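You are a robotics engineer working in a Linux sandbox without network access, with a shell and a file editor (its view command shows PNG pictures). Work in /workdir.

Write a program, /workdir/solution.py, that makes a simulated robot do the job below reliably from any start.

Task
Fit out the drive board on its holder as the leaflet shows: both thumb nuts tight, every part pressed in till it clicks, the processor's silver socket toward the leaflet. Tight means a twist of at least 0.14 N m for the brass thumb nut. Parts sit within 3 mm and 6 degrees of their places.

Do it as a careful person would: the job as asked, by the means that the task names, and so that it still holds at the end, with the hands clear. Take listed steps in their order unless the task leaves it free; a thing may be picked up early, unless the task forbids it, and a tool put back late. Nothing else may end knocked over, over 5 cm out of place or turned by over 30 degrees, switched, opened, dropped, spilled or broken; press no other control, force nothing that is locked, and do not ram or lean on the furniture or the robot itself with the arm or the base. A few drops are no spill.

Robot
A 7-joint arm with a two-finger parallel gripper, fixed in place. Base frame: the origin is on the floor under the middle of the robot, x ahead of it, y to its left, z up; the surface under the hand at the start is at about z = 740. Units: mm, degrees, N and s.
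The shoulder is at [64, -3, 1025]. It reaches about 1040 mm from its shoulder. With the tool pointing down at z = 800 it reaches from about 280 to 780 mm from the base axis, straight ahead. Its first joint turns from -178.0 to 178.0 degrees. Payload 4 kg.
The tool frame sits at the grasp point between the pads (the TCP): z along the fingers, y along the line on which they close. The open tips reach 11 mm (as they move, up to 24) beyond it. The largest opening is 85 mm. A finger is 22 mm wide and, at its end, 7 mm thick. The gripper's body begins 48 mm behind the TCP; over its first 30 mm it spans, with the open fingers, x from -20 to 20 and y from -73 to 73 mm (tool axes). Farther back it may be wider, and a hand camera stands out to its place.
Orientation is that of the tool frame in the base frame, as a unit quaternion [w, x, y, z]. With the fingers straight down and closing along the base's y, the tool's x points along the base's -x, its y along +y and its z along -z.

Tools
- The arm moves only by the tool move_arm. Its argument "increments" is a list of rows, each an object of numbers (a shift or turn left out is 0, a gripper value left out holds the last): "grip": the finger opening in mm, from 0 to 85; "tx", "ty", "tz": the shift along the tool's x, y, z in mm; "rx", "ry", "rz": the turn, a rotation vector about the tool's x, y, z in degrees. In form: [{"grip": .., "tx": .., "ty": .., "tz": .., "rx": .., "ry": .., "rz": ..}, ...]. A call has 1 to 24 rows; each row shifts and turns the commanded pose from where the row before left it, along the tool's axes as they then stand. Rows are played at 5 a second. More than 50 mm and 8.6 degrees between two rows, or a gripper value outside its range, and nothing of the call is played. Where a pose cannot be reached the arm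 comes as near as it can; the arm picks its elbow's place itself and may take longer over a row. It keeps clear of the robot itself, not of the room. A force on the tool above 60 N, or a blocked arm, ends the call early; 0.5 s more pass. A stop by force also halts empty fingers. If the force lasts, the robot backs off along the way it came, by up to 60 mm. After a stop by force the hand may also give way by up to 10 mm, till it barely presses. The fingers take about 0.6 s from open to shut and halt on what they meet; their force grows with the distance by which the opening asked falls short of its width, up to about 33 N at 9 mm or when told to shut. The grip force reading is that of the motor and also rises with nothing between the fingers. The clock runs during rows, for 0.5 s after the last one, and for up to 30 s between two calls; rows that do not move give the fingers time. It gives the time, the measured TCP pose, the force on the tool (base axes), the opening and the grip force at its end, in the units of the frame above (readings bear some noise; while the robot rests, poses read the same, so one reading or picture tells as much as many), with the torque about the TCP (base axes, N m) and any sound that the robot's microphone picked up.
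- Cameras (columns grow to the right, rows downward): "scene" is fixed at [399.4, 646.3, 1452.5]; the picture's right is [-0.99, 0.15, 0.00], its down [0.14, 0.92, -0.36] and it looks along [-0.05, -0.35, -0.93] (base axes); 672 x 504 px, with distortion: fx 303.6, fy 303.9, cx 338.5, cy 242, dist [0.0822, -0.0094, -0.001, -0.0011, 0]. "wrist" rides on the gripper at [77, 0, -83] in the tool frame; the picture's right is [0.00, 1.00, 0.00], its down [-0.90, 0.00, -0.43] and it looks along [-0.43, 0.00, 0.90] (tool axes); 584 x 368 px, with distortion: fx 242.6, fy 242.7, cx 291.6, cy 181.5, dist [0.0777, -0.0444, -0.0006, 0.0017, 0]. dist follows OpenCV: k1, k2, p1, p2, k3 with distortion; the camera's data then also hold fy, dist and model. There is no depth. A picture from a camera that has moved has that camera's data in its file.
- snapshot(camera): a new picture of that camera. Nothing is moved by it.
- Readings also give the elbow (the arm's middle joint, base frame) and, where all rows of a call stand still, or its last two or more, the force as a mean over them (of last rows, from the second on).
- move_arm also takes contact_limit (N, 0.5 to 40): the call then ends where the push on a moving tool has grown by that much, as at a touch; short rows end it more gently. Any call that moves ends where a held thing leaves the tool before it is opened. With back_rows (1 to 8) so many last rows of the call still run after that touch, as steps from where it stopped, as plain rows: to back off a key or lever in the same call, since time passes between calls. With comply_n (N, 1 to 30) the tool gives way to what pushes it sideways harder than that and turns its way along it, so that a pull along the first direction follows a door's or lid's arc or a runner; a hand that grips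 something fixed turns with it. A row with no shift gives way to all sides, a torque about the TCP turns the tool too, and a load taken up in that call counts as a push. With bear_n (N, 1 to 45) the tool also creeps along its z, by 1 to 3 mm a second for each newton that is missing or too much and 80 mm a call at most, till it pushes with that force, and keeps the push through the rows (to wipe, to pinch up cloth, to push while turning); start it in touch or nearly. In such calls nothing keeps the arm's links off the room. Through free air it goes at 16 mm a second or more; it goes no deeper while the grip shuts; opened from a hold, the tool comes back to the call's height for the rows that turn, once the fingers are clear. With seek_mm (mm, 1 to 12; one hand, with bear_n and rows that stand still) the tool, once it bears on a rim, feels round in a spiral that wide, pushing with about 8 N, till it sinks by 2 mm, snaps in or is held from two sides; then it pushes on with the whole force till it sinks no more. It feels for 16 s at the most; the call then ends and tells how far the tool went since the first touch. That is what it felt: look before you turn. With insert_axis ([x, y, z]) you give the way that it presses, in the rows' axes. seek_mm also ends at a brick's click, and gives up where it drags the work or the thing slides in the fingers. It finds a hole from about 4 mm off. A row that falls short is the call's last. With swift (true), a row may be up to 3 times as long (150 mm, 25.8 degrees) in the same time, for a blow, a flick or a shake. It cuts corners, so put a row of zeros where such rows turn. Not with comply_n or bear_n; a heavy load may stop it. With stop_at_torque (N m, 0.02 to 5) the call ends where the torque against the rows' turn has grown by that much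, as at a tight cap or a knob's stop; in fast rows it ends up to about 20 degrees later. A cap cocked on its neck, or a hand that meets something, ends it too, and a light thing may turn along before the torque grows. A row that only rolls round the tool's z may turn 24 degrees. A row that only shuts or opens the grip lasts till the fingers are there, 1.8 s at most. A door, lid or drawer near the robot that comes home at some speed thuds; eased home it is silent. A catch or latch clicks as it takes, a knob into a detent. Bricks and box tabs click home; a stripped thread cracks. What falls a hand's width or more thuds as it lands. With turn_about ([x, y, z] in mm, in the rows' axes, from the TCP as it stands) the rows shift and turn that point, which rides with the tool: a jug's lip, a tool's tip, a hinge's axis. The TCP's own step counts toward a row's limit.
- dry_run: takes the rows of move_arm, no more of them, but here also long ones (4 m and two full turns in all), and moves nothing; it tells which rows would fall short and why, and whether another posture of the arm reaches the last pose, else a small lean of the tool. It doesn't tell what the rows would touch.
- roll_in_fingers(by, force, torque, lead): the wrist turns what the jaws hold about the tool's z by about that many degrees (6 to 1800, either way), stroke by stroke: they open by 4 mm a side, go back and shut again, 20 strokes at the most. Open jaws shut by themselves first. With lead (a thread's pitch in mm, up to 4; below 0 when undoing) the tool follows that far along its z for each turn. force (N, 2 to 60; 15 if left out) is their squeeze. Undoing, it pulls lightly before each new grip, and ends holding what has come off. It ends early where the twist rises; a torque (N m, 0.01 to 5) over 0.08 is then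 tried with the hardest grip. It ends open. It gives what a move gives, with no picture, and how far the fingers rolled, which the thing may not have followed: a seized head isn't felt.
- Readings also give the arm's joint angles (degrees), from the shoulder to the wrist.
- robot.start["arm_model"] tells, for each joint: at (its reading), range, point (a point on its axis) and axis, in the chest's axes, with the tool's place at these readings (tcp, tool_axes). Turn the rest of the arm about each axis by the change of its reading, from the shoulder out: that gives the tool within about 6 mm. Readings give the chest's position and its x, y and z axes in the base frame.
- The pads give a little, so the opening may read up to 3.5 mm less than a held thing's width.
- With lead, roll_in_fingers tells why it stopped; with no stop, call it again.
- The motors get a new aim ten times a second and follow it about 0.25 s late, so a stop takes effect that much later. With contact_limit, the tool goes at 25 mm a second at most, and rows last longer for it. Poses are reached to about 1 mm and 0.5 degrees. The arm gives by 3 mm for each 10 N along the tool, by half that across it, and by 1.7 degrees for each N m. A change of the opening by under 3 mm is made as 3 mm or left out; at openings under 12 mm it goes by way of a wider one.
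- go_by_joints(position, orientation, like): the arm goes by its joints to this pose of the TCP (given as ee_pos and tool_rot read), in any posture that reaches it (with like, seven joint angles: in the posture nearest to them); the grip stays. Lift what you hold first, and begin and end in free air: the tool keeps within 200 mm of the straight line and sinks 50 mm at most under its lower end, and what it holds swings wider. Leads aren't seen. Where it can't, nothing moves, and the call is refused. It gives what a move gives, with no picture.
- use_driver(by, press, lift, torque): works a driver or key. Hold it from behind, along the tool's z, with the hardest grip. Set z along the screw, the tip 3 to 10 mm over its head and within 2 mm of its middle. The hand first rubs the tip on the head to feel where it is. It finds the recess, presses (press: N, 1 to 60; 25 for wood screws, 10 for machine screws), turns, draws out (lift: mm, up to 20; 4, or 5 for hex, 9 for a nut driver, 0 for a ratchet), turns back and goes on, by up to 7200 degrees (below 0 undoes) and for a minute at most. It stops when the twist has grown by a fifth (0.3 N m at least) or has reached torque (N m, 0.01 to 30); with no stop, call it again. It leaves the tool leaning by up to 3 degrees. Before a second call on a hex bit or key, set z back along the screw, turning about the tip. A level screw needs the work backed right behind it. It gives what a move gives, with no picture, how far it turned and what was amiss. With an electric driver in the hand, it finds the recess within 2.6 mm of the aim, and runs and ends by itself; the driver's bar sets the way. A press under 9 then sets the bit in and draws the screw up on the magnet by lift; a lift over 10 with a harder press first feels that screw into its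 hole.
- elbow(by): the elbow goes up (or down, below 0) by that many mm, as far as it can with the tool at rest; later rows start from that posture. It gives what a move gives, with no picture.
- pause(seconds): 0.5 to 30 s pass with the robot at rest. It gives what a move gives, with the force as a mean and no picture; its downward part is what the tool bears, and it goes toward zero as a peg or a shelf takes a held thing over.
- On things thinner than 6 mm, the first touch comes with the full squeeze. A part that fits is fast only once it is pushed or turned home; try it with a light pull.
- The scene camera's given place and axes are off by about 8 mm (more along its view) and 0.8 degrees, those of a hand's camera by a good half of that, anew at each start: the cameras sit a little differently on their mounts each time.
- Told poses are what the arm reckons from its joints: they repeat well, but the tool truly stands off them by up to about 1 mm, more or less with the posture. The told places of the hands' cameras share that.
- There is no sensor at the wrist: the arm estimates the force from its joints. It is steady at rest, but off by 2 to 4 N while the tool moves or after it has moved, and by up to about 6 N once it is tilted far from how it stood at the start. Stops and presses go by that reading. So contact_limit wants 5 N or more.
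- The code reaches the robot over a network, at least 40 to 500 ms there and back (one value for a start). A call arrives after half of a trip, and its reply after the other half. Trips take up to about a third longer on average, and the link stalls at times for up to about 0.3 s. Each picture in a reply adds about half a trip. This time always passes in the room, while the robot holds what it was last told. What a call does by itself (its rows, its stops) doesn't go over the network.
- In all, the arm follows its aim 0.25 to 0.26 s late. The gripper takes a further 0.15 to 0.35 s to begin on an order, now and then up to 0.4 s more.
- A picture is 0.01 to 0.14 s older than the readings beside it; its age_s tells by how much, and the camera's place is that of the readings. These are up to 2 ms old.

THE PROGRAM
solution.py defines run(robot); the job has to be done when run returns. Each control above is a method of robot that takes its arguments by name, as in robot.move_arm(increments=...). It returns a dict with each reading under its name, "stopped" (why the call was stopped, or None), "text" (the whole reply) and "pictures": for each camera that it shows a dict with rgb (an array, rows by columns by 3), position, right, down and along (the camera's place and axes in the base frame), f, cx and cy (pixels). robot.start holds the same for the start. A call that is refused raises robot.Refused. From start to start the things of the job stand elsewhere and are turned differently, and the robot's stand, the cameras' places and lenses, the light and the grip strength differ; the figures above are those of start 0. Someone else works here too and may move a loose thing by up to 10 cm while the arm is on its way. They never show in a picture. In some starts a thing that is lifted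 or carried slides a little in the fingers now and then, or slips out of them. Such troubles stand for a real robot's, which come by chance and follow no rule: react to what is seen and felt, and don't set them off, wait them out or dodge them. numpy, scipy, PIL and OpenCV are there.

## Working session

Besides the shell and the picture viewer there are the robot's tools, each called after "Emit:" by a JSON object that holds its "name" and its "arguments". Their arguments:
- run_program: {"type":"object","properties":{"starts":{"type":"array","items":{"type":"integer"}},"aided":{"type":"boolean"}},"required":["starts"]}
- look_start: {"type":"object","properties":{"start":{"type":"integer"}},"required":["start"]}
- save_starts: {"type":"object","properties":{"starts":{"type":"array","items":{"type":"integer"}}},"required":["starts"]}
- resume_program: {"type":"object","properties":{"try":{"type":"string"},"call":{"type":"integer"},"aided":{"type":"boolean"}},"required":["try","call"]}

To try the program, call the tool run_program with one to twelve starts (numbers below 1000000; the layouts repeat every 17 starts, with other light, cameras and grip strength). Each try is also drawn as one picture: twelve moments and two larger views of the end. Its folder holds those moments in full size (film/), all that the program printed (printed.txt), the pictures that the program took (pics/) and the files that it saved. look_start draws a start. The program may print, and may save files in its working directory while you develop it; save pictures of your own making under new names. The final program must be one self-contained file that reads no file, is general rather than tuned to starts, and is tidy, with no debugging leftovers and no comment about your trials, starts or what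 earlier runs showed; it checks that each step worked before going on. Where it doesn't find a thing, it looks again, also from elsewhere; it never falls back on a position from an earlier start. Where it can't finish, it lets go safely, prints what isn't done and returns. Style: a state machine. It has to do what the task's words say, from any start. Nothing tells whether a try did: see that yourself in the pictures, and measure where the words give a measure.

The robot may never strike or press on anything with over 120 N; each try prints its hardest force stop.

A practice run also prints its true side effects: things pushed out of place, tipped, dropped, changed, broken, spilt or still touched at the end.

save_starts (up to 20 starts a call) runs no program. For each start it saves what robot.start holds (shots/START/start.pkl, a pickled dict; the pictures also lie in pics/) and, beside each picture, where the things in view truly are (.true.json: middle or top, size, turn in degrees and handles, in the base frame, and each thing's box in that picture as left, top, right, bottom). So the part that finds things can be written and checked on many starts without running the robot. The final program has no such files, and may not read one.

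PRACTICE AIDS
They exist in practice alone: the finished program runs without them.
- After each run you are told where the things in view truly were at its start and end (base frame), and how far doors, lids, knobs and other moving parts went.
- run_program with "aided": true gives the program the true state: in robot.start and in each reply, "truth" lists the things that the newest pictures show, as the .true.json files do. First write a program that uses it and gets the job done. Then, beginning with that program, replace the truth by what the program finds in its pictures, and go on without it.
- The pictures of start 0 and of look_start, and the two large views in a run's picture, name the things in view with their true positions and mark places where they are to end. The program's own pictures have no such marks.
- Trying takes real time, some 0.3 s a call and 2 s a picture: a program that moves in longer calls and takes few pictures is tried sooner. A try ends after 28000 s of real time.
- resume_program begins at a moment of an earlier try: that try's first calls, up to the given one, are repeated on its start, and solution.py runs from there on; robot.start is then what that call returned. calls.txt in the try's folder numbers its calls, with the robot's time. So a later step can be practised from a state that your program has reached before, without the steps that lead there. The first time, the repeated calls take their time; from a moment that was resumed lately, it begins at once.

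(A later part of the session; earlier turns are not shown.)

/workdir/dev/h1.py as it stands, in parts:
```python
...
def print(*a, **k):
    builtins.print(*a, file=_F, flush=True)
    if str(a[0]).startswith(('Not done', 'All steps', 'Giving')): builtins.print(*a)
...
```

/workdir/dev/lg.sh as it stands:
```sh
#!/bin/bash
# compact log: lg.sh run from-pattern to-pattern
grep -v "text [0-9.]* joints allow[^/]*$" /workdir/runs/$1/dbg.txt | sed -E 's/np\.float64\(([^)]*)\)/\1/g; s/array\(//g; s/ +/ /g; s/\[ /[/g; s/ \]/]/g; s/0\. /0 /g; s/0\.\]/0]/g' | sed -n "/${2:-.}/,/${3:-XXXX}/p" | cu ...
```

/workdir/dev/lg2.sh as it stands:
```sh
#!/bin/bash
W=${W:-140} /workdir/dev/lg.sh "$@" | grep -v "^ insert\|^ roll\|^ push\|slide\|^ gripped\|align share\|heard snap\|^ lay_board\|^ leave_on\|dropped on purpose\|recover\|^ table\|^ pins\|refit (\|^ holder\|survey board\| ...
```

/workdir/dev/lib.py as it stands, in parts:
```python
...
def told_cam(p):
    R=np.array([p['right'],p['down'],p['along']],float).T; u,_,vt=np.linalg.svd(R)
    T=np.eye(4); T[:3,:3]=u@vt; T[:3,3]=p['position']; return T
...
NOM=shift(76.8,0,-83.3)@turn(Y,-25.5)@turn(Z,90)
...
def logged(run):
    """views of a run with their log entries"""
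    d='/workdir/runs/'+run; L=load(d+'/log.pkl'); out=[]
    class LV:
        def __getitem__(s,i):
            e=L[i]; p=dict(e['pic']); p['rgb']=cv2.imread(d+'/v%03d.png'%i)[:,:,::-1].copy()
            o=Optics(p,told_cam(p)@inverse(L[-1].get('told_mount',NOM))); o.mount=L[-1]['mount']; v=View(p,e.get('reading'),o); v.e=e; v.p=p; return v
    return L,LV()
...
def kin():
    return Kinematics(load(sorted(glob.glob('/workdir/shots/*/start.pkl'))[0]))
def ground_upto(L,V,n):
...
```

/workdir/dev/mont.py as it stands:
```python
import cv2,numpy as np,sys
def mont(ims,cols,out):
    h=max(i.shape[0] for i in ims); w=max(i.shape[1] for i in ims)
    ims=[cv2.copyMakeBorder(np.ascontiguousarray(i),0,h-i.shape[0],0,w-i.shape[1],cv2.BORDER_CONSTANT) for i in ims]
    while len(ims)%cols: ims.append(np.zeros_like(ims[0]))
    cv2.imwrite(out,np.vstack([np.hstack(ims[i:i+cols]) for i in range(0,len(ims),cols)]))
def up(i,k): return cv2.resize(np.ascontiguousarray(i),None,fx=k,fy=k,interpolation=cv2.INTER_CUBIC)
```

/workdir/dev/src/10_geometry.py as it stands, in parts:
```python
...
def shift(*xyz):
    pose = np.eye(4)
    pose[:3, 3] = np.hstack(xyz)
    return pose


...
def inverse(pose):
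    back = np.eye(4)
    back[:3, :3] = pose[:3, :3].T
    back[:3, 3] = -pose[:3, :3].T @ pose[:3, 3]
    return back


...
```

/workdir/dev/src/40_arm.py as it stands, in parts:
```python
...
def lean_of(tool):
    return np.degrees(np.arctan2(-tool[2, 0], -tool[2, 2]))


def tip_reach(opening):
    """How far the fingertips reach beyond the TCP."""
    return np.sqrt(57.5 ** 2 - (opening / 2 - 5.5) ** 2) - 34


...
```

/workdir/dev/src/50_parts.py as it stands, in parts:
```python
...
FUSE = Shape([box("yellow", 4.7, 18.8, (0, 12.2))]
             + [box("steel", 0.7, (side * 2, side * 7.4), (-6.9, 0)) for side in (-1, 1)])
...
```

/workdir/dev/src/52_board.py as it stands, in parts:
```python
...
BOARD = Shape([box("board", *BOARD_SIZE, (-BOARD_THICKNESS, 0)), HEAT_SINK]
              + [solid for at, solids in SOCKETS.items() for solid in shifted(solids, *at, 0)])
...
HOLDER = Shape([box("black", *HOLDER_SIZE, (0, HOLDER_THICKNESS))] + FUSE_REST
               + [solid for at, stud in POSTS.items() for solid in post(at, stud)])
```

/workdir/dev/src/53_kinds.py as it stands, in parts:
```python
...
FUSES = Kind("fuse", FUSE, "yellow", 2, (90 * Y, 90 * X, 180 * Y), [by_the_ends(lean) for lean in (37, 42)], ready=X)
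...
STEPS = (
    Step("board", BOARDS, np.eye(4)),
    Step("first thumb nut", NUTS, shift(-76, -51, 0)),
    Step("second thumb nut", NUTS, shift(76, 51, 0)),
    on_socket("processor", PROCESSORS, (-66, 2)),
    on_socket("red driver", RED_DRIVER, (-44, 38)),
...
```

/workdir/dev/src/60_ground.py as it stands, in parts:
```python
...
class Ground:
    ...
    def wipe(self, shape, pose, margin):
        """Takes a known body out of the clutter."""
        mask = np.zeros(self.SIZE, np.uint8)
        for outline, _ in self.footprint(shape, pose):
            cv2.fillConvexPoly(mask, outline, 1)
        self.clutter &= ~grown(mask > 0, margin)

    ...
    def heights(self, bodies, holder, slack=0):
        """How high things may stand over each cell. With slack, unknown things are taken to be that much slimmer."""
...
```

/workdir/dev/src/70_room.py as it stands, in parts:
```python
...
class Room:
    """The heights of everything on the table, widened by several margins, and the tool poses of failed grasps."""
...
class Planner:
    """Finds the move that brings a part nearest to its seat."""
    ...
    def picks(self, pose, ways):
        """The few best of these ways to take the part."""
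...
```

Emit:
{"name": "run_program", "arguments": {"starts": [2013,2014,2015,2016,2017,2018,2019,2020,2021,2022,2023,2024], "aided": true}}

```text
start 2013: the program ran to its end; ended at 2140 s after 938 calls; force stops 0; side effects: none; picture: runs/066_start2013/film.png
truly, at the start (base frame, mm): green drive board middle [530.0, 345.0, 754.0], turned -40.0 degrees; brass thumb nut middle [672.0, 322.0, 747.0], turned -98.0 degrees; brass thumb nut middle [648.0, -94.0, 747.0], turned -34.0 degrees; blue processor module middle [476.0, -54.0, 747.0], turned -1.0 degrees; red motor driver middle [526.0, -50.0, 747.0], turned -11.0 degrees; purple motor driver middle [410.0, 90.0, 747.0], turned 67.0 degrees; white motor driver middle [359.0, -96.0, 747.0], turned -120.0 degrees; orange relay middle [677.0, 82.0, 748.0], turned -124.0 degrees; round buzzer middle [562.0, -190.0, 749.0], turned -167.0 degrees; yellow fuse middle [603.0, -173.0, 742.0], turned -145.0 degrees; green terminal block middle [741.0, -88.0, 746.0], turned 56.0 degrees; green terminal block middle [367.0, -26.0, 746.0], turned 51.0 degrees; grey speed knob middle [418.0, 142.0, 748.0], turned 65.0 degrees
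truly, at the end (base frame, mm): green drive board middle [569.0, 95.0, 772.0], turned -90.0 degrees; brass thumb nut middle [621.0, 19.0, 767.0], turned -18.0 degrees; brass thumb nut middle [519.0, 171.0, 767.0], turned -121.0 degrees; blue processor module middle [572.0, 161.0, 769.0], turned -90.0 degrees; red motor driver middle [607.0, 139.0, 773.0], turned 90.0 degrees; purple motor driver middle [607.0, 99.0, 773.0], turned 91.0 degrees; white motor driver middle [607.0, 59.0, 773.0], turned 90.0 degrees; orange relay middle [568.0, 53.0, 773.0], turned -90.0 degrees; round buzzer middle [569.0, 125.0, 771.0], turned 92.0 degrees; yellow fuse middle [568.0, 23.0, 772.0], turned -90.0 degrees; green terminal block middle [525.0, 91.0, 773.0], turned 90.0 degrees; green terminal block middle [525.0, 127.0, 773.0], turned -90.0 degrees; grey speed knob middle [527.0, 53.0, 775.0], turned 80.0 degrees
truly, parts that move: flat brown box lid flap turns from 90 (shut) to 0 (open) degrees: 0 at the start, 0 to 0 on the way, 0 at the end; flat brown box right lid wing turns from 90 (shut) to 0 (open) degrees: 0 at the start, 0 to 0 on the way, 0 at the end; flat brown box lid turns from 90 (shut) to 0 (open) degrees: 0 at the start, 0 to 0 on the way, 0 at the end
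All steps are done.

start 2014: the program ran to its end; ended at 1125 s after 449 calls; force stops 0; side effects: none; picture: runs/066_start2014/film.png
truly, at the start (base frame, mm): green drive board middle [595.0, 414.0, 754.0], turned -22.0 degrees; brass thumb nut middle [731.0, -146.0, 747.0], turned 143.0 degrees; brass thumb nut middle [733.0, 76.0, 747.0], turned -118.0 degrees; blue processor module middle [471.0, -87.0, 747.0], turned 168.0 degrees; red motor driver middle [537.0, -191.0, 747.0], turned 22.0 degrees; purple motor driver middle [459.0, 78.0, 747.0], turned -109.0 degrees; white motor driver middle [720.0, 277.0, 747.0], turned 164.0 degrees; orange relay middle [573.0, 262.0, 748.0], turned 24.0 degrees; round buzzer middle [396.0, -146.0, 749.0], turned 132.0 degrees; yellow fuse middle [574.0, -76.0, 742.0], turned -172.0 degrees; green terminal block middle [530.0, -119.0, 746.0], turned -137.0 degrees; green terminal block middle [627.0, 226.0, 746.0], turned 33.0 degrees; grey speed knob middle [685.0, 207.0, 748.0], turned -126.0 degrees; small gripper middle [515.0, -255.0, 801.0], turned -90.0 degrees; wooden gripper stand middle [515.0, -255.0, 786.0], turned -90.0 degrees; wrist servo middle [504.0, -345.0, 772.0], turned -90.0 degrees
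truly, at the end (base frame, mm): green drive board middle [569.0, 95.0, 772.0], turned -90.0 degrees; brass thumb nut middle [621.0, 19.0, 767.0], turned -132.0 degrees; brass thumb nut middle [519.0, 171.0, 767.0], turned 160.0 degrees; blue processor module middle [572.0, 161.0, 769.0], turned -90.0 degrees; purple motor driver middle [459.0, 78.0, 747.0], turned -109.0 degrees; white motor driver middle [720.0, 277.0, 747.0], turned 164.0 degrees; orange relay middle [573.0, 262.0, 748.0], turned 24.0 degrees; round buzzer middle [396.0, -146.0, 749.0], turned 132.0 degrees; yellow fuse middle [574.0, -76.0, 742.0], turned -172.0 degrees; green terminal block middle [530.0, -119.0, 746.0], turned -137.0 degrees; green terminal block middle [627.0, 226.0, 746.0], turned 33.0 degrees; grey speed knob middle [685.0, 207.0, 748.0], turned -126.0 degrees
truly, parts that move: flat brown box lid flap turns from 90 (shut) to 0 (open) degrees: 0 at the start, 0 to 0 on the way, 0 at the end; flat brown box right lid wing turns from 90 (shut) to 0 (open) degrees: 0 at the start, 0 to 0 on the way, 0 at the end; flat brown box lid turns from 90 (shut) to 0 (open) degrees: 0 at the start, 0 to 0 on the way, 0 at the end
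Giving up: the red driver is not to be seen
Not done: red driver, purple driver, white driver, buzzer, relay, fuse, first terminal block, second terminal block, knob

start 2015: the program ran to its end; ended at 2314 s after 889 calls; force stops 0; side effects: none; picture: runs/066_start2015/film.png
truly, at the start (base frame, mm): green drive board middle [555.0, 431.0, 754.0], turned 162.0 degrees; brass thumb nut middle [439.0, 23.0, 747.0], turned -42.0 degrees; brass thumb nut middle [748.0, 204.0, 747.0], turned -116.0 degrees; blue processor module middle [592.0, 23.0, 747.0], turned -96.0 degrees; red motor driver middle [494.0, -12.0, 747.0], turned 96.0 degrees; purple motor driver middle [727.0, -79.0, 747.0], turned 63.0 degrees; white motor driver middle [500.0, 177.0, 747.0], turned 145.0 degrees; orange relay middle [439.0, 252.0, 748.0], turned -156.0 degrees; round buzzer middle [691.0, 42.0, 749.0], turned 11.0 degrees; yellow fuse middle [635.0, -50.0, 742.0], turned 175.0 degrees; green terminal block middle [770.0, 66.0, 746.0], turned -25.0 degrees; green terminal block middle [507.0, 59.0, 746.0], turned -169.0 degrees; grey speed knob middle [774.0, 363.0, 748.0], turned -151.0 degrees
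truly, at the end (base frame, mm): green drive board middle [619.0, 195.0, 772.0], turned -90.0 degrees; brass thumb nut middle [671.0, 119.0, 767.0], turned 178.0 degrees; brass thumb nut middle [569.0, 271.0, 767.0], turned 71.0 degrees; blue processor module middle [622.0, 261.0, 769.0], turned -90.0 degrees; red motor driver middle [657.0, 239.0, 773.0], turned 90.0 degrees; purple motor driver middle [657.0, 199.0, 773.0], turned 90.0 degrees; white motor driver middle [657.0, 159.0, 773.0], turned 90.0 degrees; orange relay middle [618.0, 153.0, 773.0], turned 90.0 degrees; round buzzer middle [619.0, 225.0, 771.0], turned -89.0 degrees; yellow fuse middle [618.0, 123.0, 772.0], turned -90.0 degrees; green terminal block middle [575.0, 191.0, 773.0], turned 90.0 degrees; green terminal block middle [575.0, 227.0, 773.0], turned -90.0 degrees; grey speed knob middle [577.0, 153.0, 775.0], turned -77.0 degrees
truly, parts that move: flat brown box lid flap turns from 90 (shut) to 0 (open) degrees: 0 at the start, 0 to 0 on the way, 0 at the end
All steps are done.

start 2016: the program ran to its end; ended at 2219 s after 963 calls; force stops 1, the hardest at 60 N; side effects: none; picture: runs/066_start2016/film.png
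truly, at the start (base frame, mm): green drive board middle [421.0, 303.0, 754.0], turned -13.0 degrees; brass thumb nut middle [669.0, 384.0, 747.0], turned -47.0 degrees; brass thumb nut middle [521.0, 54.0, 747.0], turned -178.0 degrees; blue processor module middle [662.0, 9.0, 747.0], turned 61.0 degrees; red motor driver middle [755.0, 176.0, 747.0], turned -49.0 degrees; purple motor driver middle [418.0, 105.0, 747.0], turned 111.0 degrees; white motor driver middle [713.0, 230.0, 747.0], turned 7.0 degrees; orange relay middle [510.0, 126.0, 748.0], turned -105.0 degrees; round buzzer middle [622.0, 285.0, 749.0], turned 150.0 degrees; yellow fuse middle [590.0, -96.0, 742.0], turned 8.0 degrees; green terminal block middle [786.0, 260.0, 746.0], turned 66.0 degrees; green terminal block middle [569.0, -8.0, 746.0], turned 90.0 degrees; grey speed knob middle [659.0, 336.0, 748.0], turned 50.0 degrees; grey fuse stand middle [740.0, 70.0, 744.0], turned -90.0 degrees; small gripper middle [565.0, -205.0, 801.0], turned -90.0 degrees; wooden gripper stand middle [565.0, -205.0, 786.0], turned -90.0 degrees
truly, at the end (base frame, mm): green drive board middle [619.0, 146.0, 772.0], turned -90.0 degrees; brass thumb nut middle [671.0, 69.0, 767.0], turned -104.0 degrees; brass thumb nut middle [569.0, 221.0, 767.0], turned -149.0 degrees; blue processor module middle [622.0, 212.0, 769.0], turned -90.0 degrees; red motor driver middle [657.0, 190.0, 773.0], turned 90.0 degrees; purple motor driver middle [657.0, 150.0, 773.0], turned 91.0 degrees; white motor driver middle [657.0, 110.0, 773.0], turned -90.0 degrees; orange relay middle [618.0, 104.0, 773.0], turned 90.0 degrees; round buzzer middle [619.0, 176.0, 771.0], turned -93.0 degrees; yellow fuse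 middle [618.0, 74.0, 771.0], turned 90.0 degrees; green terminal block middle [575.0, 142.0, 773.0], turned 90.0 degrees; green terminal block middle [575.0, 178.0, 773.0], turned 90.0 degrees; grey speed knob middle [577.0, 104.0, 775.0], turned 95.0 degrees
truly, parts that move: flat brown box lid flap turns from 90 (shut) to 0 (open) degrees: 0 at the start, 0 to 0 on the way, 0 at the end; flat brown box right lid wing turns from 90 (shut) to 0 (open) degrees: 0 at the start, 0 to 0 on the way, 0 at the end
All steps are done.

start 2017: the program ran to its end; ended at 2052 s after 882 calls; force stops 0; side effects: none; picture: runs/066_start2017/film.png
truly, at the start (base frame, mm): green drive board middle [662.0, 524.0, 754.0], turned 146.0 degrees; brass thumb nut middle [428.0, 385.0, 747.0], turned 8.0 degrees; brass thumb nut middle [435.0, 454.0, 747.0], turned 129.0 degrees; blue processor module middle [381.0, 290.0, 747.0], turned 2.0 degrees; red motor driver middle [454.0, 331.0, 747.0], turned 11.0 degrees; purple motor driver middle [543.0, 60.0, 747.0], turned 61.0 degrees; white motor driver middle [448.0, 56.0, 747.0], turned -74.0 degrees; orange relay middle [751.0, 254.0, 748.0], turned -50.0 degrees; round buzzer middle [632.0, 80.0, 749.0], turned -72.0 degrees; green terminal block middle [495.0, 54.0, 746.0], turned 166.0 degrees; green terminal block middle [554.0, 14.0, 746.0], turned -114.0 degrees; grey speed knob middle [718.0, 113.0, 748.0], turned -89.0 degrees
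truly, at the end (base frame, mm): green drive board middle [570.0, 246.0, 772.0], turned -90.0 degrees; brass thumb nut middle [519.0, 321.0, 767.0], turned -83.0 degrees; brass thumb nut middle [621.0, 169.0, 767.0], turned -125.0 degrees; blue processor module middle [573.0, 312.0, 769.0], turned -90.0 degrees; red motor driver middle [608.0, 290.0, 773.0], turned -90.0 degrees; purple motor driver middle [608.0, 250.0, 773.0], turned 90.0 degrees; white motor driver middle [608.0, 210.0, 773.0], turned 90.0 degrees; orange relay middle [569.0, 204.0, 773.0], turned -90.0 degrees; round buzzer middle [570.0, 276.0, 771.0], turned 90.0 degrees; yellow fuse middle [569.0, 174.0, 772.0], turned -90.0 degrees; green terminal block middle [526.0, 278.0, 773.0], turned -89.0 degrees; green terminal block middle [526.0, 242.0, 773.0], turned 90.0 degrees; grey speed knob middle [528.0, 204.0, 775.0], turned -75.0 degrees; grey fuse stand middle [690.0, 170.0, 744.0], turned -90.0 degrees
truly, parts that move: flat brown box lid flap turns from 90 (shut) to 0 (open) degrees: 0 at the start, 0 to 0 on the way, 0 at the end
All steps are done.

start 2018: the program ran to its end; ended at 2808 s after 1055 calls; force stops 0; side effects: none; picture: runs/066_start2018/film.png
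truly, at the start (base frame, mm): green drive board middle [535.0, 454.0, 754.0], turned -149.0 degrees; brass thumb nut middle [728.0, 368.0, 747.0], turned -94.0 degrees; brass thumb nut middle [494.0, 270.0, 747.0], turned -54.0 degrees; blue processor module middle [443.0, 186.0, 747.0], turned 54.0 degrees; red motor driver middle [661.0, 7.0, 747.0], turned 168.0 degrees; purple motor driver middle [510.0, 146.0, 747.0], turned 139.0 degrees; white motor driver middle [719.0, 274.0, 747.0], turned 155.0 degrees; orange relay middle [543.0, 10.0, 748.0], turned 15.0 degrees; round buzzer middle [724.0, 225.0, 749.0], turned 37.0 degrees; yellow fuse middle [784.0, 302.0, 742.0], turned 147.0 degrees; green terminal block middle [632.0, 68.0, 746.0], turned -98.0 degrees; green terminal block middle [705.0, 70.0, 746.0], turned 176.0 degrees; grey speed knob middle [460.0, -29.0, 748.0], turned -110.0 degrees; small gripper middle [565.0, -155.0, 801.0], turned -90.0 degrees; wooden gripper stand middle [565.0, -155.0, 786.0], turned -90.0 degrees
truly, at the end (base frame, mm): green drive board middle [619.0, 195.0, 772.0], turned -90.0 degrees; brass thumb nut middle [569.0, 271.0, 767.0], turned -124.0 degrees; brass thumb nut middle [671.0, 119.0, 767.0], turned 46.0 degrees; blue processor module middle [622.0, 261.0, 769.0], turned -90.0 degrees; red motor driver middle [657.0, 239.0, 773.0], turned 90.0 degrees; purple motor driver middle [657.0, 199.0, 773.0], turned 90.0 degrees; white motor driver middle [657.0, 159.0, 773.0], turned -90.0 degrees; orange relay middle [618.0, 153.0, 773.0], turned 90.0 degrees; round buzzer middle [619.0, 225.0, 771.0], turned -89.0 degrees; yellow fuse middle [618.0, 123.0, 771.0], turned -91.0 degrees; green terminal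 block middle [575.0, 227.0, 773.0], turned -90.0 degrees; green terminal block middle [575.0, 191.0, 773.0], turned 90.0 degrees; grey speed knob middle [577.0, 153.0, 775.0], turned -94.0 degrees
truly, parts that move: flat brown box lid flap turns from 90 (shut) to 0 (open) degrees: 0 at the start, 0 to 0 on the way, 0 at the end
All steps are done.

start 2019: the program ran to its end; ended at 1758 s after 785 calls; force stops 0; side effects: none; picture: runs/066_start2019/film.png
truly, at the start (base frame, mm): green drive board middle [455.0, 271.0, 754.0], turned 16.0 degrees; brass thumb nut middle [524.0, 150.0, 747.0], turned 100.0 degrees; brass thumb nut middle [690.0, -74.0, 747.0], turned 33.0 degrees; blue processor module middle [634.0, -61.0, 747.0], turned -10.0 degrees; red motor driver middle [772.0, 120.0, 747.0], turned -71.0 degrees; purple motor driver middle [396.0, -44.0, 747.0], turned -154.0 degrees; white motor driver middle [455.0, 34.0, 747.0], turned -163.0 degrees; orange relay middle [534.0, -60.0, 748.0], turned -154.0 degrees; round buzzer middle [471.0, 121.0, 749.0], turned -141.0 degrees; yellow fuse middle [473.0, -113.0, 742.0], turned -175.0 degrees; green terminal block middle [729.0, 103.0, 746.0], turned 16.0 degrees; green terminal block middle [602.0, -189.0, 746.0], turned -117.0 degrees; grey speed knob middle [564.0, -114.0, 748.0], turned -113.0 degrees
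truly, at the end (base frame, mm): green drive board middle [619.0, 96.0, 772.0], turned -90.0 degrees; brass thumb nut middle [671.0, 19.0, 767.0], turned -58.0 degrees; brass thumb nut middle [569.0, 171.0, 767.0], turned -60.0 degrees; blue processor module middle [622.0, 162.0, 769.0], turned -90.0 degrees; red motor driver middle [657.0, 140.0, 773.0], turned 91.0 degrees; purple motor driver middle [657.0, 100.0, 773.0], turned 90.0 degrees; white motor driver middle [657.0, 60.0, 773.0], turned 90.0 degrees; orange relay middle [618.0, 54.0, 773.0], turned -90.0 degrees; round buzzer middle [619.0, 126.0, 771.0], turned 92.0 degrees; yellow fuse middle [618.0, 24.0, 771.0], turned -90.0 degrees; green terminal block middle [575.0, 128.0, 773.0], turned -90.0 degrees; green terminal block middle [575.0, 92.0, 773.0], turned 90.0 degrees; grey speed knob middle [577.0, 54.0, 775.0], turned -69.0 degrees
truly, parts that move: flat brown box lid flap turns from 90 (shut) to 0 (open) degrees: 0 at the start, 0 to 0 on the way, 0 at the end; flat brown box right lid wing turns from 90 (shut) to 0 (open) degrees: 0 at the start, 0 to 0 on the way, 0 at the end; flat brown box lid turns from 90 (shut) to 0 (open) degrees: 0 at the start, 0 to 0 on the way, 0 at the end
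All steps are done.

start 2020: the program ran to its end; ended at 2107 s after 909 calls; force stops 0; side effects: none; picture: runs/066_start2020/film.png
truly, at the start (base frame, mm): green drive board middle [570.0, 390.0, 754.0], turned 0.0 degrees; brass thumb nut middle [735.0, 327.0, 747.0], turned 7.0 degrees; brass thumb nut middle [649.0, 483.0, 747.0], turned 101.0 degrees; blue processor module middle [510.0, -84.0, 747.0], turned -26.0 degrees; red motor driver middle [673.0, 178.0, 747.0], turned 107.0 degrees; purple motor driver middle [400.0, 112.0, 747.0], turned 152.0 degrees; white motor driver middle [361.0, 161.0, 747.0], turned -164.0 degrees; orange relay middle [716.0, -48.0, 748.0], turned 175.0 degrees; round buzzer middle [556.0, 305.0, 749.0], turned 24.0 degrees; yellow fuse middle [442.0, 241.0, 742.0], turned -61.0 degrees; green terminal block middle [732.0, 239.0, 746.0], turned 71.0 degrees; green terminal block middle [522.0, 35.0, 746.0], turned -43.0 degrees; grey speed knob middle [636.0, 40.0, 748.0], turned -98.0 degrees; grey fuse stand middle [690.0, 120.0, 744.0], turned -90.0 degrees; small gripper middle [515.0, -155.0, 801.0], turned -90.0 degrees; wooden gripper stand middle [515.0, -155.0, 786.0], turned -90.0 degrees
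truly, at the end (base frame, mm): green drive board middle [569.0, 195.0, 772.0], turned -90.0 degrees; brass thumb nut middle [519.0, 271.0, 767.0], turned 12.0 degrees; brass thumb nut middle [621.0, 119.0, 767.0], turned 154.0 degrees; blue processor module middle [572.0, 261.0, 769.0], turned -90.0 degrees; red motor driver middle [607.0, 239.0, 773.0], turned -90.0 degrees; purple motor driver middle [607.0, 199.0, 773.0], turned 90.0 degrees; white motor driver middle [607.0, 159.0, 773.0], turned 90.0 degrees; orange relay middle [568.0, 152.0, 773.0], turned 90.0 degrees; round buzzer middle [569.0, 225.0, 771.0], turned -91.0 degrees; yellow fuse middle [568.0, 123.0, 772.0], turned -90.0 degrees; green terminal block middle [525.0, 191.0, 773.0], turned 90.0 degrees; green terminal block middle [525.0, 227.0, 773.0], turned -90.0 degrees; grey speed knob middle [527.0, 153.0, 775.0], turned -83.0 degrees; grey fuse stand middle [690.0, 120.0, 744.0], turned -90.0 degrees
truly, parts that move: flat brown box lid flap turns from 90 (shut) to 0 (open) degrees: 0 at the start, 0 to 0 on the way, 0 at the end
All steps are done.

start 2021: the program ran to its end; ended at 2031 s after 818 calls; force stops 0; side effects: none; picture: runs/066_start2021/film.png
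truly, at the start (base frame, mm): green drive board middle [467.0, 613.0, 754.0], turned -109.0 degrees; brass thumb nut middle [684.0, 214.0, 747.0], turned -158.0 degrees; brass thumb nut middle [639.0, 564.0, 747.0], turned 31.0 degrees; blue processor module middle [517.0, 166.0, 747.0], turned -165.0 degrees; red motor driver middle [410.0, 266.0, 747.0], turned -126.0 degrees; purple motor driver middle [394.0, 180.0, 747.0], turned 164.0 degrees; white motor driver middle [666.0, 268.0, 747.0], turned -86.0 degrees; orange relay middle [413.0, 439.0, 748.0], turned -79.0 degrees; round buzzer middle [488.0, 234.0, 749.0], turned -58.0 degrees; yellow fuse middle [425.0, 328.0, 742.0], turned -179.0 degrees; green terminal block middle [417.0, 382.0, 746.0], turned -162.0 degrees; green terminal block middle [711.0, 150.0, 746.0], turned 94.0 degrees; grey speed knob middle [635.0, 190.0, 748.0], turned -160.0 degrees
truly, at the end (base frame, mm): green drive board middle [570.0, 395.0, 772.0], turned -90.0 degrees; brass thumb nut middle [519.0, 471.0, 767.0], turned 128.0 degrees; brass thumb nut middle [621.0, 319.0, 767.0], turned 123.0 degrees; blue processor module middle [572.0, 461.0, 769.0], turned -90.0 degrees; red motor driver middle [608.0, 439.0, 773.0], turned 90.0 degrees; purple motor driver middle [608.0, 399.0, 773.0], turned -90.0 degrees; white motor driver middle [608.0, 359.0, 773.0], turned -89.0 degrees; orange relay middle [569.0, 352.0, 773.0], turned -90.0 degrees; round buzzer middle [570.0, 425.0, 771.0], turned 92.0 degrees; yellow fuse middle [569.0, 323.0, 772.0], turned -90.0 degrees; green terminal block middle [526.0, 426.0, 773.0], turned 90.0 degrees; green terminal block middle [526.0, 390.0, 773.0], turned -90.0 degrees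; grey speed knob middle [528.0, 352.0, 775.0], turned -174.0 degrees; small gripper middle [515.0, 45.0, 801.0], turned -90.0 degrees; wooden gripper stand middle [515.0, 45.0, 786.0], turned -90.0 degrees; grey fuse stand middle [690.0, 320.0, 744.0], turned -90.0 degrees
All steps are done.

start 2022: the program ran to its end; ended at 1710 s after 763 calls; force stops 0; side effects: none; picture: runs/066_start2022/film.png
truly, at the start (base frame, mm): green drive board middle [490.0, 375.0, 754.0], turned 55.0 degrees; brass thumb nut middle [498.0, -90.0, 747.0], turned -107.0 degrees; brass thumb nut middle [468.0, 193.0, 747.0], turned -84.0 degrees; blue processor module middle [772.0, 5.0, 747.0], turned -102.0 degrees; red motor driver middle [546.0, 20.0, 747.0], turned -133.0 degrees; purple motor driver middle [667.0, -1.0, 747.0], turned 131.0 degrees; white motor driver middle [685.0, 369.0, 747.0], turned -55.0 degrees; orange relay middle [667.0, -89.0, 748.0], turned 149.0 degrees; round buzzer middle [742.0, -125.0, 749.0], turned 13.0 degrees; yellow fuse middle [755.0, 218.0, 742.0], turned -70.0 degrees; green terminal block middle [747.0, 146.0, 746.0], turned 83.0 degrees; green terminal block middle [580.0, -99.0, 746.0], turned -126.0 degrees; grey speed knob middle [594.0, -24.0, 748.0], turned -143.0 degrees; grey fuse stand middle [740.0, 70.0, 744.0], turned -90.0 degrees
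truly, at the end (base frame, mm): green drive board middle [619.0, 146.0, 772.0], turned -90.0 degrees; brass thumb nut middle [569.0, 221.0, 767.0], turned -75.0 degrees; brass thumb nut middle [671.0, 69.0, 767.0], turned 100.0 degrees; blue processor module middle [622.0, 212.0, 769.0], turned -90.0 degrees; red motor driver middle [657.0, 190.0, 773.0], turned 90.0 degrees; purple motor driver middle [657.0, 150.0, 773.0], turned 90.0 degrees; white motor driver middle [657.0, 110.0, 773.0], turned 90.0 degrees; orange relay middle [618.0, 104.0, 773.0], turned 90.0 degrees; round buzzer middle [619.0, 176.0, 771.0], turned -89.0 degrees; yellow fuse middle [618.0, 74.0, 771.0], turned -90.0 degrees; green terminal block middle [575.0, 178.0, 773.0], turned -89.0 degrees; green terminal block middle [575.0, 142.0, 773.0], turned 90.0 degrees; grey speed knob middle [577.0, 104.0, 775.0], turned -98.0 degrees
truly, parts that move: flat brown box lid flap turns from 90 (shut) to 0 (open) degrees: 0 at the start, 0 to 0 on the way, 0 at the end; flat brown box right lid wing turns from 90 (shut) to 0 (open) degrees: 0 at the start, 0 to 0 on the way, 0 at the end
All steps are done.

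start 2023: the program ran to its end; ended at 2025 s after 831 calls; force stops 0; side effects: none; picture: runs/066_start2023/film.png
truly, at the start (base frame, mm): green drive board middle [566.0, 505.0, 754.0], turned -119.0 degrees; brass thumb nut middle [700.0, 376.0, 747.0], turned 135.0 degrees; brass thumb nut middle [422.0, 102.0, 747.0], turned -146.0 degrees; blue processor module middle [446.0, 322.0, 747.0], turned -7.0 degrees; red motor driver middle [600.0, -82.0, 747.0], turned 89.0 degrees; purple motor driver middle [343.0, 4.0, 747.0], turned 10.0 degrees; white motor driver middle [767.0, -50.0, 747.0], turned 148.0 degrees; orange relay middle [435.0, 178.0, 748.0], turned 92.0 degrees; round buzzer middle [645.0, 256.0, 749.0], turned 141.0 degrees; yellow fuse middle [604.0, 44.0, 742.0], turned 67.0 degrees; green terminal block middle [579.0, 333.0, 746.0], turned -114.0 degrees; green terminal block middle [521.0, 21.0, 746.0], turned 51.0 degrees; grey speed knob middle [639.0, -82.0, 748.0], turned 28.0 degrees
truly, at the end (base frame, mm): green drive board middle [570.0, 195.0, 772.0], turned -90.0 degrees; brass thumb nut middle [519.0, 271.0, 767.0], turned 15.0 degrees; brass thumb nut middle [621.0, 119.0, 767.0], turned -42.0 degrees; blue processor module middle [573.0, 261.0, 769.0], turned -90.0 degrees; red motor driver middle [608.0, 239.0, 773.0], turned 90.0 degrees; purple motor driver middle [608.0, 199.0, 773.0], turned -90.0 degrees; white motor driver middle [607.0, 159.0, 773.0], turned 89.0 degrees; orange relay middle [568.0, 153.0, 773.0], turned 90.0 degrees; round buzzer middle [570.0, 225.0, 771.0], turned -91.0 degrees; yellow fuse middle [568.0, 123.0, 772.0], turned -91.0 degrees; green terminal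 block middle [526.0, 191.0, 773.0], turned -90.0 degrees; green terminal block middle [526.0, 227.0, 773.0], turned -90.0 degrees; grey speed knob middle [527.0, 153.0, 775.0], turned -77.0 degrees; grey fuse stand middle [690.0, 120.0, 744.0], turned -90.0 degrees
truly, parts that move: flat brown box lid flap turns from 90 (shut) to 0 (open) degrees: 0 at the start, 0 to 0 on the way, 0 at the end
All steps are done.

start 2024: the program ran to its end; ended at 2058 s after 864 calls; force stops 0; side effects: none; picture: runs/066_start2024/film.png
truly, at the start (base frame, mm): green drive board middle [473.0, 274.0, 754.0], turned -99.0 degrees; brass thumb nut middle [841.0, 382.0, 747.0], turned -128.0 degrees; brass thumb nut middle [658.0, 385.0, 747.0], turned -125.0 degrees; blue processor module middle [470.0, 136.0, 747.0], turned 13.0 degrees; red motor driver middle [750.0, 195.0, 747.0], turned -116.0 degrees; purple motor driver middle [842.0, 111.0, 747.0], turned 4.0 degrees; white motor driver middle [707.0, -83.0, 747.0], turned -45.0 degrees; orange relay middle [465.0, 67.0, 748.0], turned 35.0 degrees; round buzzer middle [500.0, 17.0, 749.0], turned 98.0 degrees; yellow fuse middle [815.0, 193.0, 742.0], turned -98.0 degrees; green terminal block middle [675.0, 35.0, 746.0], turned -142.0 degrees; green terminal block middle [634.0, -95.0, 746.0], turned -120.0 degrees; grey speed knob middle [554.0, 151.0, 748.0], turned 62.0 degrees; small gripper middle [615.0, -155.0, 801.0], turned -90.0 degrees; wrist servo middle [604.0, -245.0, 772.0], turned -90.0 degrees; wooden gripper stand middle [615.0, -155.0, 786.0], turned -90.0 degrees
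truly, at the end (base frame, mm): green drive board middle [669.0, 196.0, 772.0], turned -90.0 degrees; brass thumb nut middle [721.0, 119.0, 767.0], turned 109.0 degrees; brass thumb nut middle [619.0, 271.0, 767.0], turned 146.0 degrees; blue processor module middle [672.0, 261.0, 769.0], turned -90.0 degrees; purple motor driver middle [707.0, 200.0, 773.0], turned 90.0 degrees; white motor driver middle [707.0, 160.0, 773.0], turned 90.0 degrees; orange relay middle [668.0, 153.0, 773.0], turned -90.0 degrees; round buzzer middle [669.0, 226.0, 771.0], turned 88.0 degrees; yellow fuse middle [668.0, 124.0, 771.0], turned -90.0 degrees; green terminal block middle [625.0, 227.0, 773.0], turned 90.0 degrees; green terminal block middle [625.0, 191.0, 773.0], turned 90.0 degrees; grey speed knob middle [627.0, 153.0, 775.0], turned 106.0 degrees
truly, parts that move: flat brown box lid flap turns from 90 (shut) to 0 (open) degrees: 0 at the start, 0 to 0 on the way, 0 at the end
All steps are done.
```

```bash
cd /workdir/dev; W=190 ./lg2.sh 066_start2014 "Fitted: processor" | head -30; echo ----; W=190 ./lg.sh 066_start2016 | grep -n -i -B14 -A10 "force" | head -60
```

```text
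Fitted: processor
 v50 want red driver at [536.98 -190.66]: ('red driver', 0.3, 'up', [-0.97, 0 , -0.22]))
[789] plan red driver: put c38 w24.4 lean 20>20 from [531.59 -192.83] to [461.57 -95.65]
 v53 want red driver at [458.61 -100.28]: ('red driver', 0.33, 'up', [-0.97, 0 , -0.22]))
[827] plan red driver: put c18 w20.3 lean 44>-59 from [460.51 -95.63] to [460 -100]
 text 845.5 stopped in row 24: the held thing left the tool; the commanded pose is now the measured one
Interrupted: stopped in row 24: the held thing left the tool; the commanded pose is now the measured one
 opening 0.0 [417.44 -87.18 864.99]
 heard thud 846.3
 v56 stray (1.08, [7.36, 3.65, 13.67]), 'tilt', 169, 'err [550.95 246.12 725.46] yaw -157.0 tilt 95') 7s
 v62 want red driver at [394.94 -146.15]: ('buzzer', 0.03, 'up', [0., 0., 1.]))
 v67 want red driver at [393.41 -145.15]: ('buzzer', 0.05, 'up', [0., 0., 1.]))
 v86 want red driver at [458.35 78.58]: ('purple driver', 0.16, 'up', [-0.97, 0 , -0.22]))
Giving up: the red driver is not to be seen
elbows 45 [23.8 18.1 0.17] [60.7 34.4 0.71]
[1119 v125] finish red driver
Not done: red driver, purple driver, white driver, buzzer, relay, fuse, first terminal block, second terminal block, knob
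end t 1125.4 cpu 60
----
172-Fitted: relay
173- v111 want fuse at [589.31 -95.54]: ('fuse', 0.15, 'up', [-1., 0., 0]))
174-[1466] plan fuse: put c10 w19.1 lean -0>-0 from [593.77 -94.87] to [601.62 -82.1]
175- v113 refit ([0 , -0.28, 0.35, -0.28, 0 , 0]), 'err [0.76 1. 0.35] yaw 8.0 tilt 90') flaw 0.16
176- table 1.0
177- heard thud 1480.1
178-Interrupted: the fingers did not close on the fuse
179- opening 0.0 [592.07 -94.81 768.76]
180-[1480 v114] recover fuse
181- v114 stray (1.12, [3.45, 7.64, 14.68]), 'tilt', 69, 'err [36.03 237.86 32.65] yaw 7.0 tilt 90') 3s
182- v117 want fuse at [590.82 -94.82]: ('fuse', 0.16, 'up', [-1., 0., 0]))
183-[1511] plan fuse: put c25 w19.1 lean -0>-0 from [595.17 -94.31] to [601.6 -82.11]
184- v119 refit ([0 , -0.24, -0.17, -0.37, -0 , 0]), 'err [0.68 0.6 0.35] yaw 7.0 tilt 90') flaw 0.26
185- table 1.03
186: text 1530.5 stopped in row 1: the force on the tool passed its limit at 60 N (the readings are from after the stop); the commanded pose is now the measured one
187-Interrupted: the fingers did not close on the fuse
188- opening 0.0 [593.1 -94.49 765.09]
189-[1532 v120] recover fuse
190- v120 stray (0.99, [7.99, -6.99, 6.82]), 'tilt', 140, 'err [-0.61 231.3 24.82] yaw 8.0 tilt 90') 3s
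191- v123 want fuse at [611.48 -92.72]: ('fuse', 0.19, 'up', [-1., 0., 0]))
192- second [0.17, 0.4] [-1. 0 0] err [0.84 0.48 0.35] yaw 8.0 tilt 90
193-[1571] plan fuse: put c11 w19.1 lean -0>-0 from [617.46 -92.15] to [621.63 -82.09]
194- v126 refit ([0 , -0.41, 0.1 , -0.02, 0 , 0]), 'err [0.68 0.88 0.35] yaw 8.0 tilt 90') flaw 0.25
195- table 1.0
196- gripped 13.3 32 [1.88 0.05 0 0 0 0.1]
--
249- gripped 20.9 33 [0 -0.21 -0.35 0.09 0 0]
250- v160 want terminal block at [620.47 1.41]: ('terminal block', 0.3, 'up', [0., 0., 1.]))
251-[1930] plan first terminal block: FIT c-1 w11.9 lean -0>0 from [620.41 1.21] to [576.21 178.46]
252- v161 refit ([-0.23, -0.17, 0 , 0 , 0 , -0.04]), 'err [1.15 0.09 0] yaw 168.0 tilt 0') flaw 0.33
253- v162 slide -0.3 tilt 2
254- gripped 11.9 33 [0.16 -0 -0.64 -0 -0.14 0]
255- v163 slide -0.0 tilt 1
256- v163 align share 0.78 [0.07 0.15 -0.65 -0.08 0.06 0.07] 11.9 err [1.54 1.03 -0.04] yaw 90.0 tilt 0
257- insert 5 0 at [-0.2 0.1 5.2] F [1.6, 1.5, -0.1] w 11.9
258- insert 5 2 at [-0.2 0.2 3.3] F [2.4, 2.9, -0.3] w 11.9
259- push 13 0 at [-0.4 -0 1.2] F [1.7, 1.6, 7.6] w 11.9
260- push 16 1.5 at [-0.4 -0 1.1] F [0.7, 1.3, 12.7] w 11.9
261- push 19 1.5 at [-0.4 -0.1 1.] F [2.7, 0.5, 12.6] w 11.9
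262- push 22 1.5 at [-0.4 -0 1.] F [2.4, 2.7, 14.9] w 11.9
263: text 1999.3 stopped in row 1: the force on the tool changed by as much as was asked; the commanded pose now lies on the row's line, as far along as the tool got
264- push 12 0 at [0.1 -0 2.4] F [-0.1, -0.6, 9.5] w 0.0
265- push 18 1 at [-0.2 -0.4 2.2] F [-0.1, 1.0, 14.0] w 0.0
266- heard snap 2010.1
267- push 25 1 at [-0.1 -0.2 1.3] F [1.7, 1.1, 16.4] w 0.0
268- push 32 0 at [0 -0.2 1.2] F [2.2, 0.4, 22.0] w 0.0
269-Fitted: first terminal block
270- POSTURE 2027.0 [463.1 143.52 964.87] [78. 7.7 51.3 130 35.3 17.5 -59.9] [32. 7. 0 129. 51. 23. -77.]
271- v167 want terminal block at [788.34 259.68]: ('terminal block', 0.09, 'up', [0., -1., 0]))
272-[2042] plan second terminal block: put c15 w20.7 lean -20>-20 from [784.96 261.22] to [598.44 302.68]
273- v169 refit ([0.01, 0 , 0.14, 0 , 0.53, -0]), 'err [1.91 -0.13 0] yaw 66.0 tilt 90') flaw 0.1
```

```bash
cd /workdir/runs; for d in 058* 06[0126]*; do W=170 ../dev/lg.sh $d | awk -v d=$d '/plan fuse/{p=$4" "$6" "$8} /^ table/&&p{t=$2} (/^ gripped/||/did not close on the fuse/)&&p{print d,p,"table",t,($1=="gripped"?$2" "$4" "$5" "$6:"FAIL"); p=""}'; done | awk '{print substr($1,10),$2,$3,$4,$6,$7,$8}' | grep put | column -c 200; W=170 ../dev/lg.sh 066_start2016 "gripped 13.3" "Fitted: fuse" | head; cd ../dev; grep -n "^FUSE = " -A3 src/50_parts.py; sed -n 150,226p src/40_arm.py
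```

```text
 gripped 13.3 32 [1.88 0.05 0 0 0 0.1]
 text 1593.4 stopped in row 5: the held thing left the tool; the commanded pose is now the measured one
 heard thud 1593.4
Interrupted: stopped in row 5: the held thing left the tool; the commanded pose is now the measured one
 opening 0.0 [615.63 -90.98 851.96]
[1593 v127] recover fuse
 POSTURE 1607.2 [463.49 143.65 963.97] [85.6 9.2 61.1 130.3 26.8 15.7 -50.9] [32. 7. 0 129. 52. 23. -77.]
 v127 stray (1.07, [5.99, 4.01, 19.68]), 'tilt', 156, 'err [-46.59 258.3 37.66] yaw 166.0 tilt 90') 3s
 v133 want fuse at [670.2 -117.05]: ('fuse', 0.18, 'up', [-1., 0., 0]))
 second [0.2, 0.65] [-1. 0 0] err [1.15 0.52 0.35] yaw 166.0 tilt 90
36:FUSE = Shape([box("yellow", 4.7, 18.8, (0, 12.2))]
37-             + [box("steel", 0.7, (side * 2, side * 7.4), (-6.9, 0)) for side in (-1, 1)])
38-TERMINAL = Shape([box("green", 20.7, 11.9, (0, 13.7)), box("green", 17.7, 7.5, (-7.9, 0))]
39-                 + [box("black", (x - 1.8, x + 1.8), (side * 6.0, side * 5.95), (3.5, 8.2))
    def is_near(self, pose):
        error = difference(pose, self.pose)
        return norm(error[:3]) < 3 and norm(error[3:]) < 2

    def arrived(self, pose):
        """Whether the tool, given a moment, is where it was sent. Keeps the aim in step with the readings."""
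        if not self.is_near(pose):
            self.follow([self.aim] * 3)
        self.aim = self.aim @ nudge(difference(self.aim, self.pose) * (0.25 if self.is_near(pose) else 1))
        return self.is_near(pose)

    def move(self, pose, **options):
        self.follow([pose], **options)

    def rise(self, height, **options):
        self.move(raised(self.aim, height), **options)

    def grip(self, opening):
        self.play([{"grip": float(opening)}])

    def settle(self, pose, tolerance=0.3, twist=0.4, tries=4, **options):
        """Moves to a pose and works the joints' sticking out of the error."""
        self.move(pose, **options)
        for _ in range(tries):
            error = difference(self.pose, pose)
            if norm((pose[:3, 3] - self.pose[:3, 3]) * (1, 1, 0.4)) < tolerance and norm(error[3:]) < twist:
                break
            self.move(self.aim @ nudge(0.7 * error))

    def lower(self, pose, force):
        """Moves to a pose, or as far as the first touch of that force."""
        with contextlib.suppress(Interrupted):
            self.move(pose, contact_limit=force)

    def bear(self, pose, force, wiggle=0.0, pivot=None):
        """Pushes straight down with about that force on what holds the tool in this pose, with a wiggle about a pivot.

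        The shoulder and the elbow give upward and outward under the push, so the aim lies downward and inward."""
        levers = [pose[:3, 3] - joint for joint in (self.kinematics.shoulder, self.elbow)]
        give = sum(np.r_[-0.75 * lever[2] * lever[:2], lever[:2] @ lever[:2]] for lever in levers) / JOINT_STIFFNESS
        aim = shift(-force * give) @ pose
        self.follow([aim] + [moved_about(aim, pivot, wiggle * sway) for sway in SWAYS if wiggle] + [aim], step=3.5)

    def raise_elbow(self):
        """The elbow wanders sideways as the hand turns; this brings it back to where it is planned to be."""
        if abs(self.joints[2]) > 15 and self.joints[5] > 15:
            self.check(self.robot.elbow(by=200))

    @property
    def contorted(self):
        """Whether the wrist has flipped over, or the elbow is stuck far to one side."""
        return self.joints[5] < 0 or abs(self.joints[2]) > 45

    def by_joints(self, pose):
        *xyz, w = Rotation.from_matrix(pose[:3, :3]).as_quat().tolist()
        self.check(self.robot.go_by_joints(position=(pose[:3, 3] - self.offset).tolist(), orientation=[w, *xyz],
                                           like=self.kinematics.joints(pose).tolist()))
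        self.aim = pose

    def spin_to(self, pose):
        """Turns about the tool's z to the heading of a pose, the way round that the last joint allows."""
        rough = self.joints[6] - self.kinematics.joints(pose)[6]
        angle = rough + wrap(difference(self.aim, pose)[5] - rough)
        self.follow([self.aim @ turn(Z, angle * share) for share in (1 / 3, 2 / 3, 1)])

    def roll(self, pose, degrees, squeeze, torque, pitch):
        """Turns what stands between the fingers in this pose; returns whether that torque was reached."""
        self.spin_to(pose)
        self.settle(pose, 0.4)
        reply = self.take(self.robot.roll_in_fingers(by=degrees, force=squeeze, torque=torque, lead=pitch))
        self.aim = self.pose
        self.spin_to(pose)
        if self.opening < 10:
            raise Interrupted(reply["stopped"])
        return "rose to the torque" in str(reply["stopped"])

bash: column: command not found
```

```bash
cd /workdir/runs; for d in 05[89]* 06[0126]*; do W=170 ../dev/lg.sh $d | awk -v d=$d '/plan fuse/{p=$4" "$6" "$8} /^ table/&&p{t=$2} (/^ gripped/||/did not close on the fuse/)&&p{print d,p,t,($1=="gripped"?$2:"FAIL"); p=""}'; done | awk '{print substr($1,10),$2,$3,$4,$5,$6}' > /tmp/f; grep put /tmp/f | paste - - - ; echo; grep -c FIT /tmp/f; grep FIT /tmp/f | awk '{print $6}' | sort | uniq -c | tr '\n' ' '
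cd ../dev; cat > t59.py <<'E'
from lib import *
K=kin()
for run,n in (('066_start2016',113),('066_start2016',119),('066_start2016',126)):
    L,V=logged(run); e=L[n]; H=e['holder']; B=e['board']; part=e['taken']
    T=inverse(part)@told_cam(e['pic'])@inverse(NOM)
    print(T[:3,:3].round(2).tolist())
g=ground_upto(L,V,112); g.wipe(FUSE,L[113]['taken'],5)
room=Room(K,g,g.heights([(HOLDER,H),(BOARD,B)],H),[])
P=Planner(room,FUSES,B@STEPS[9].seat,H)
for c,gr,pt,rest in P.picks(L[113]['taken'],shifting_grasps): print(round(c,1),gr.width,(gr.tool@shift(0,0,tip_reach(gr.width)))[:3,3],gr.tool[:3,1],round(lean_of(pt@gr.tool)))
E
OMP_NUM_THREADS=1 python3 t59.py
```

```text
103 put w19.1 -20>-20 1.55 13.2	107 put w19.1 20>20 1.3 12.9	122 put w18.8 10>10 0.54 19.1
169 put w19.1 -10>-10 0.51 18.8	180 put w19.1 -0>-0 -0.52 FAIL	180 put w19.1 -10>-10 -0.5 12.7
185 put w18.8 -0>-0 0.66 18.8	80 put w18.8 30>30 1.14 18.8	52 put w18.8 -50>-50 0.49 18.7
52 put w18.8 -50>-50 0.4 18.7	54 put w18.8 10>10 0.69 19.2	57 put w18.8 -50>-50 0.66 18.7
57 put w18.8 -50>-50 0.49 18.7	75 put w24.1 -50>-50 0.34 22.8	75 put w24.1 -50>-50 0.77 22.8
205 put w18.8 40>40 0.1 18.9	206 put w18.8 40>40 0.34 18.7	207 put w18.8 10>10 1.3 18.9
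208 put w19.1 10>10 0.09 18.7	209 put w19.1 10>10 0.85 13.0	213 put w19.1 -0>-0 0.88 13.2
213 put w19.1 -0>-0 0.83 18.8	214 put w19.1 -0>-0 0.48 FAIL	214 put w18.8 -0>-0 0.42 19.1
215 put w18.8 30>30 0.98 19.2	2015 put w19.1 -0>-0 1.0 13.1	2015 put w18.8 -0>-0 1.02 18.9
2016 put w19.1 -0>-0 1.0 FAIL	2016 put w19.1 -0>-0 1.03 FAIL	2016 put w19.1 -0>-0 1.0 13.3
2016 put w19.1 10>10 1.02 19.1	2017 put w18.8 30>30 1.09 19.2	2018 put w18.8 30>30 -0.57 18.8
2022 put w19.1 -10>-10 0.53 18.7	2024 put w19.1 -10>-10 1.01 13.1	

38
      3 18.6      11 18.7       8 18.8      15 18.9       1 19.2 [[-0.0, -0.0, 1.0], [-1.0, 0.0, -0.0], [-0.0, -1.0, -0.0]]
[[-0.0, 0.0, 1.0], [-1.0, 0.0, -0.0], [-0.0, -1.0, 0.0]]
[[-0.01, -0.0, 1.0], [-1.0, 0.0, -0.01], [-0.0, -1.0, -0.0]]
9.9 19.1 [ 1.83 -0.    2.65] [-0.  0. -1.] 0
14.6 19.1 [-0.08  1.51  2.65] [-0.  0. -1.] 10
19.5 19.1 [-0.08 -4.55  2.65] [-0.  0. -1.] -10
17.9 22.8 [ 1.83 -1.    2.65] [-0.    0.26 -0.97] 0
17.9 22.8 [1.83 1.   2.65] [-0.   -0.26 -0.97] 0
```

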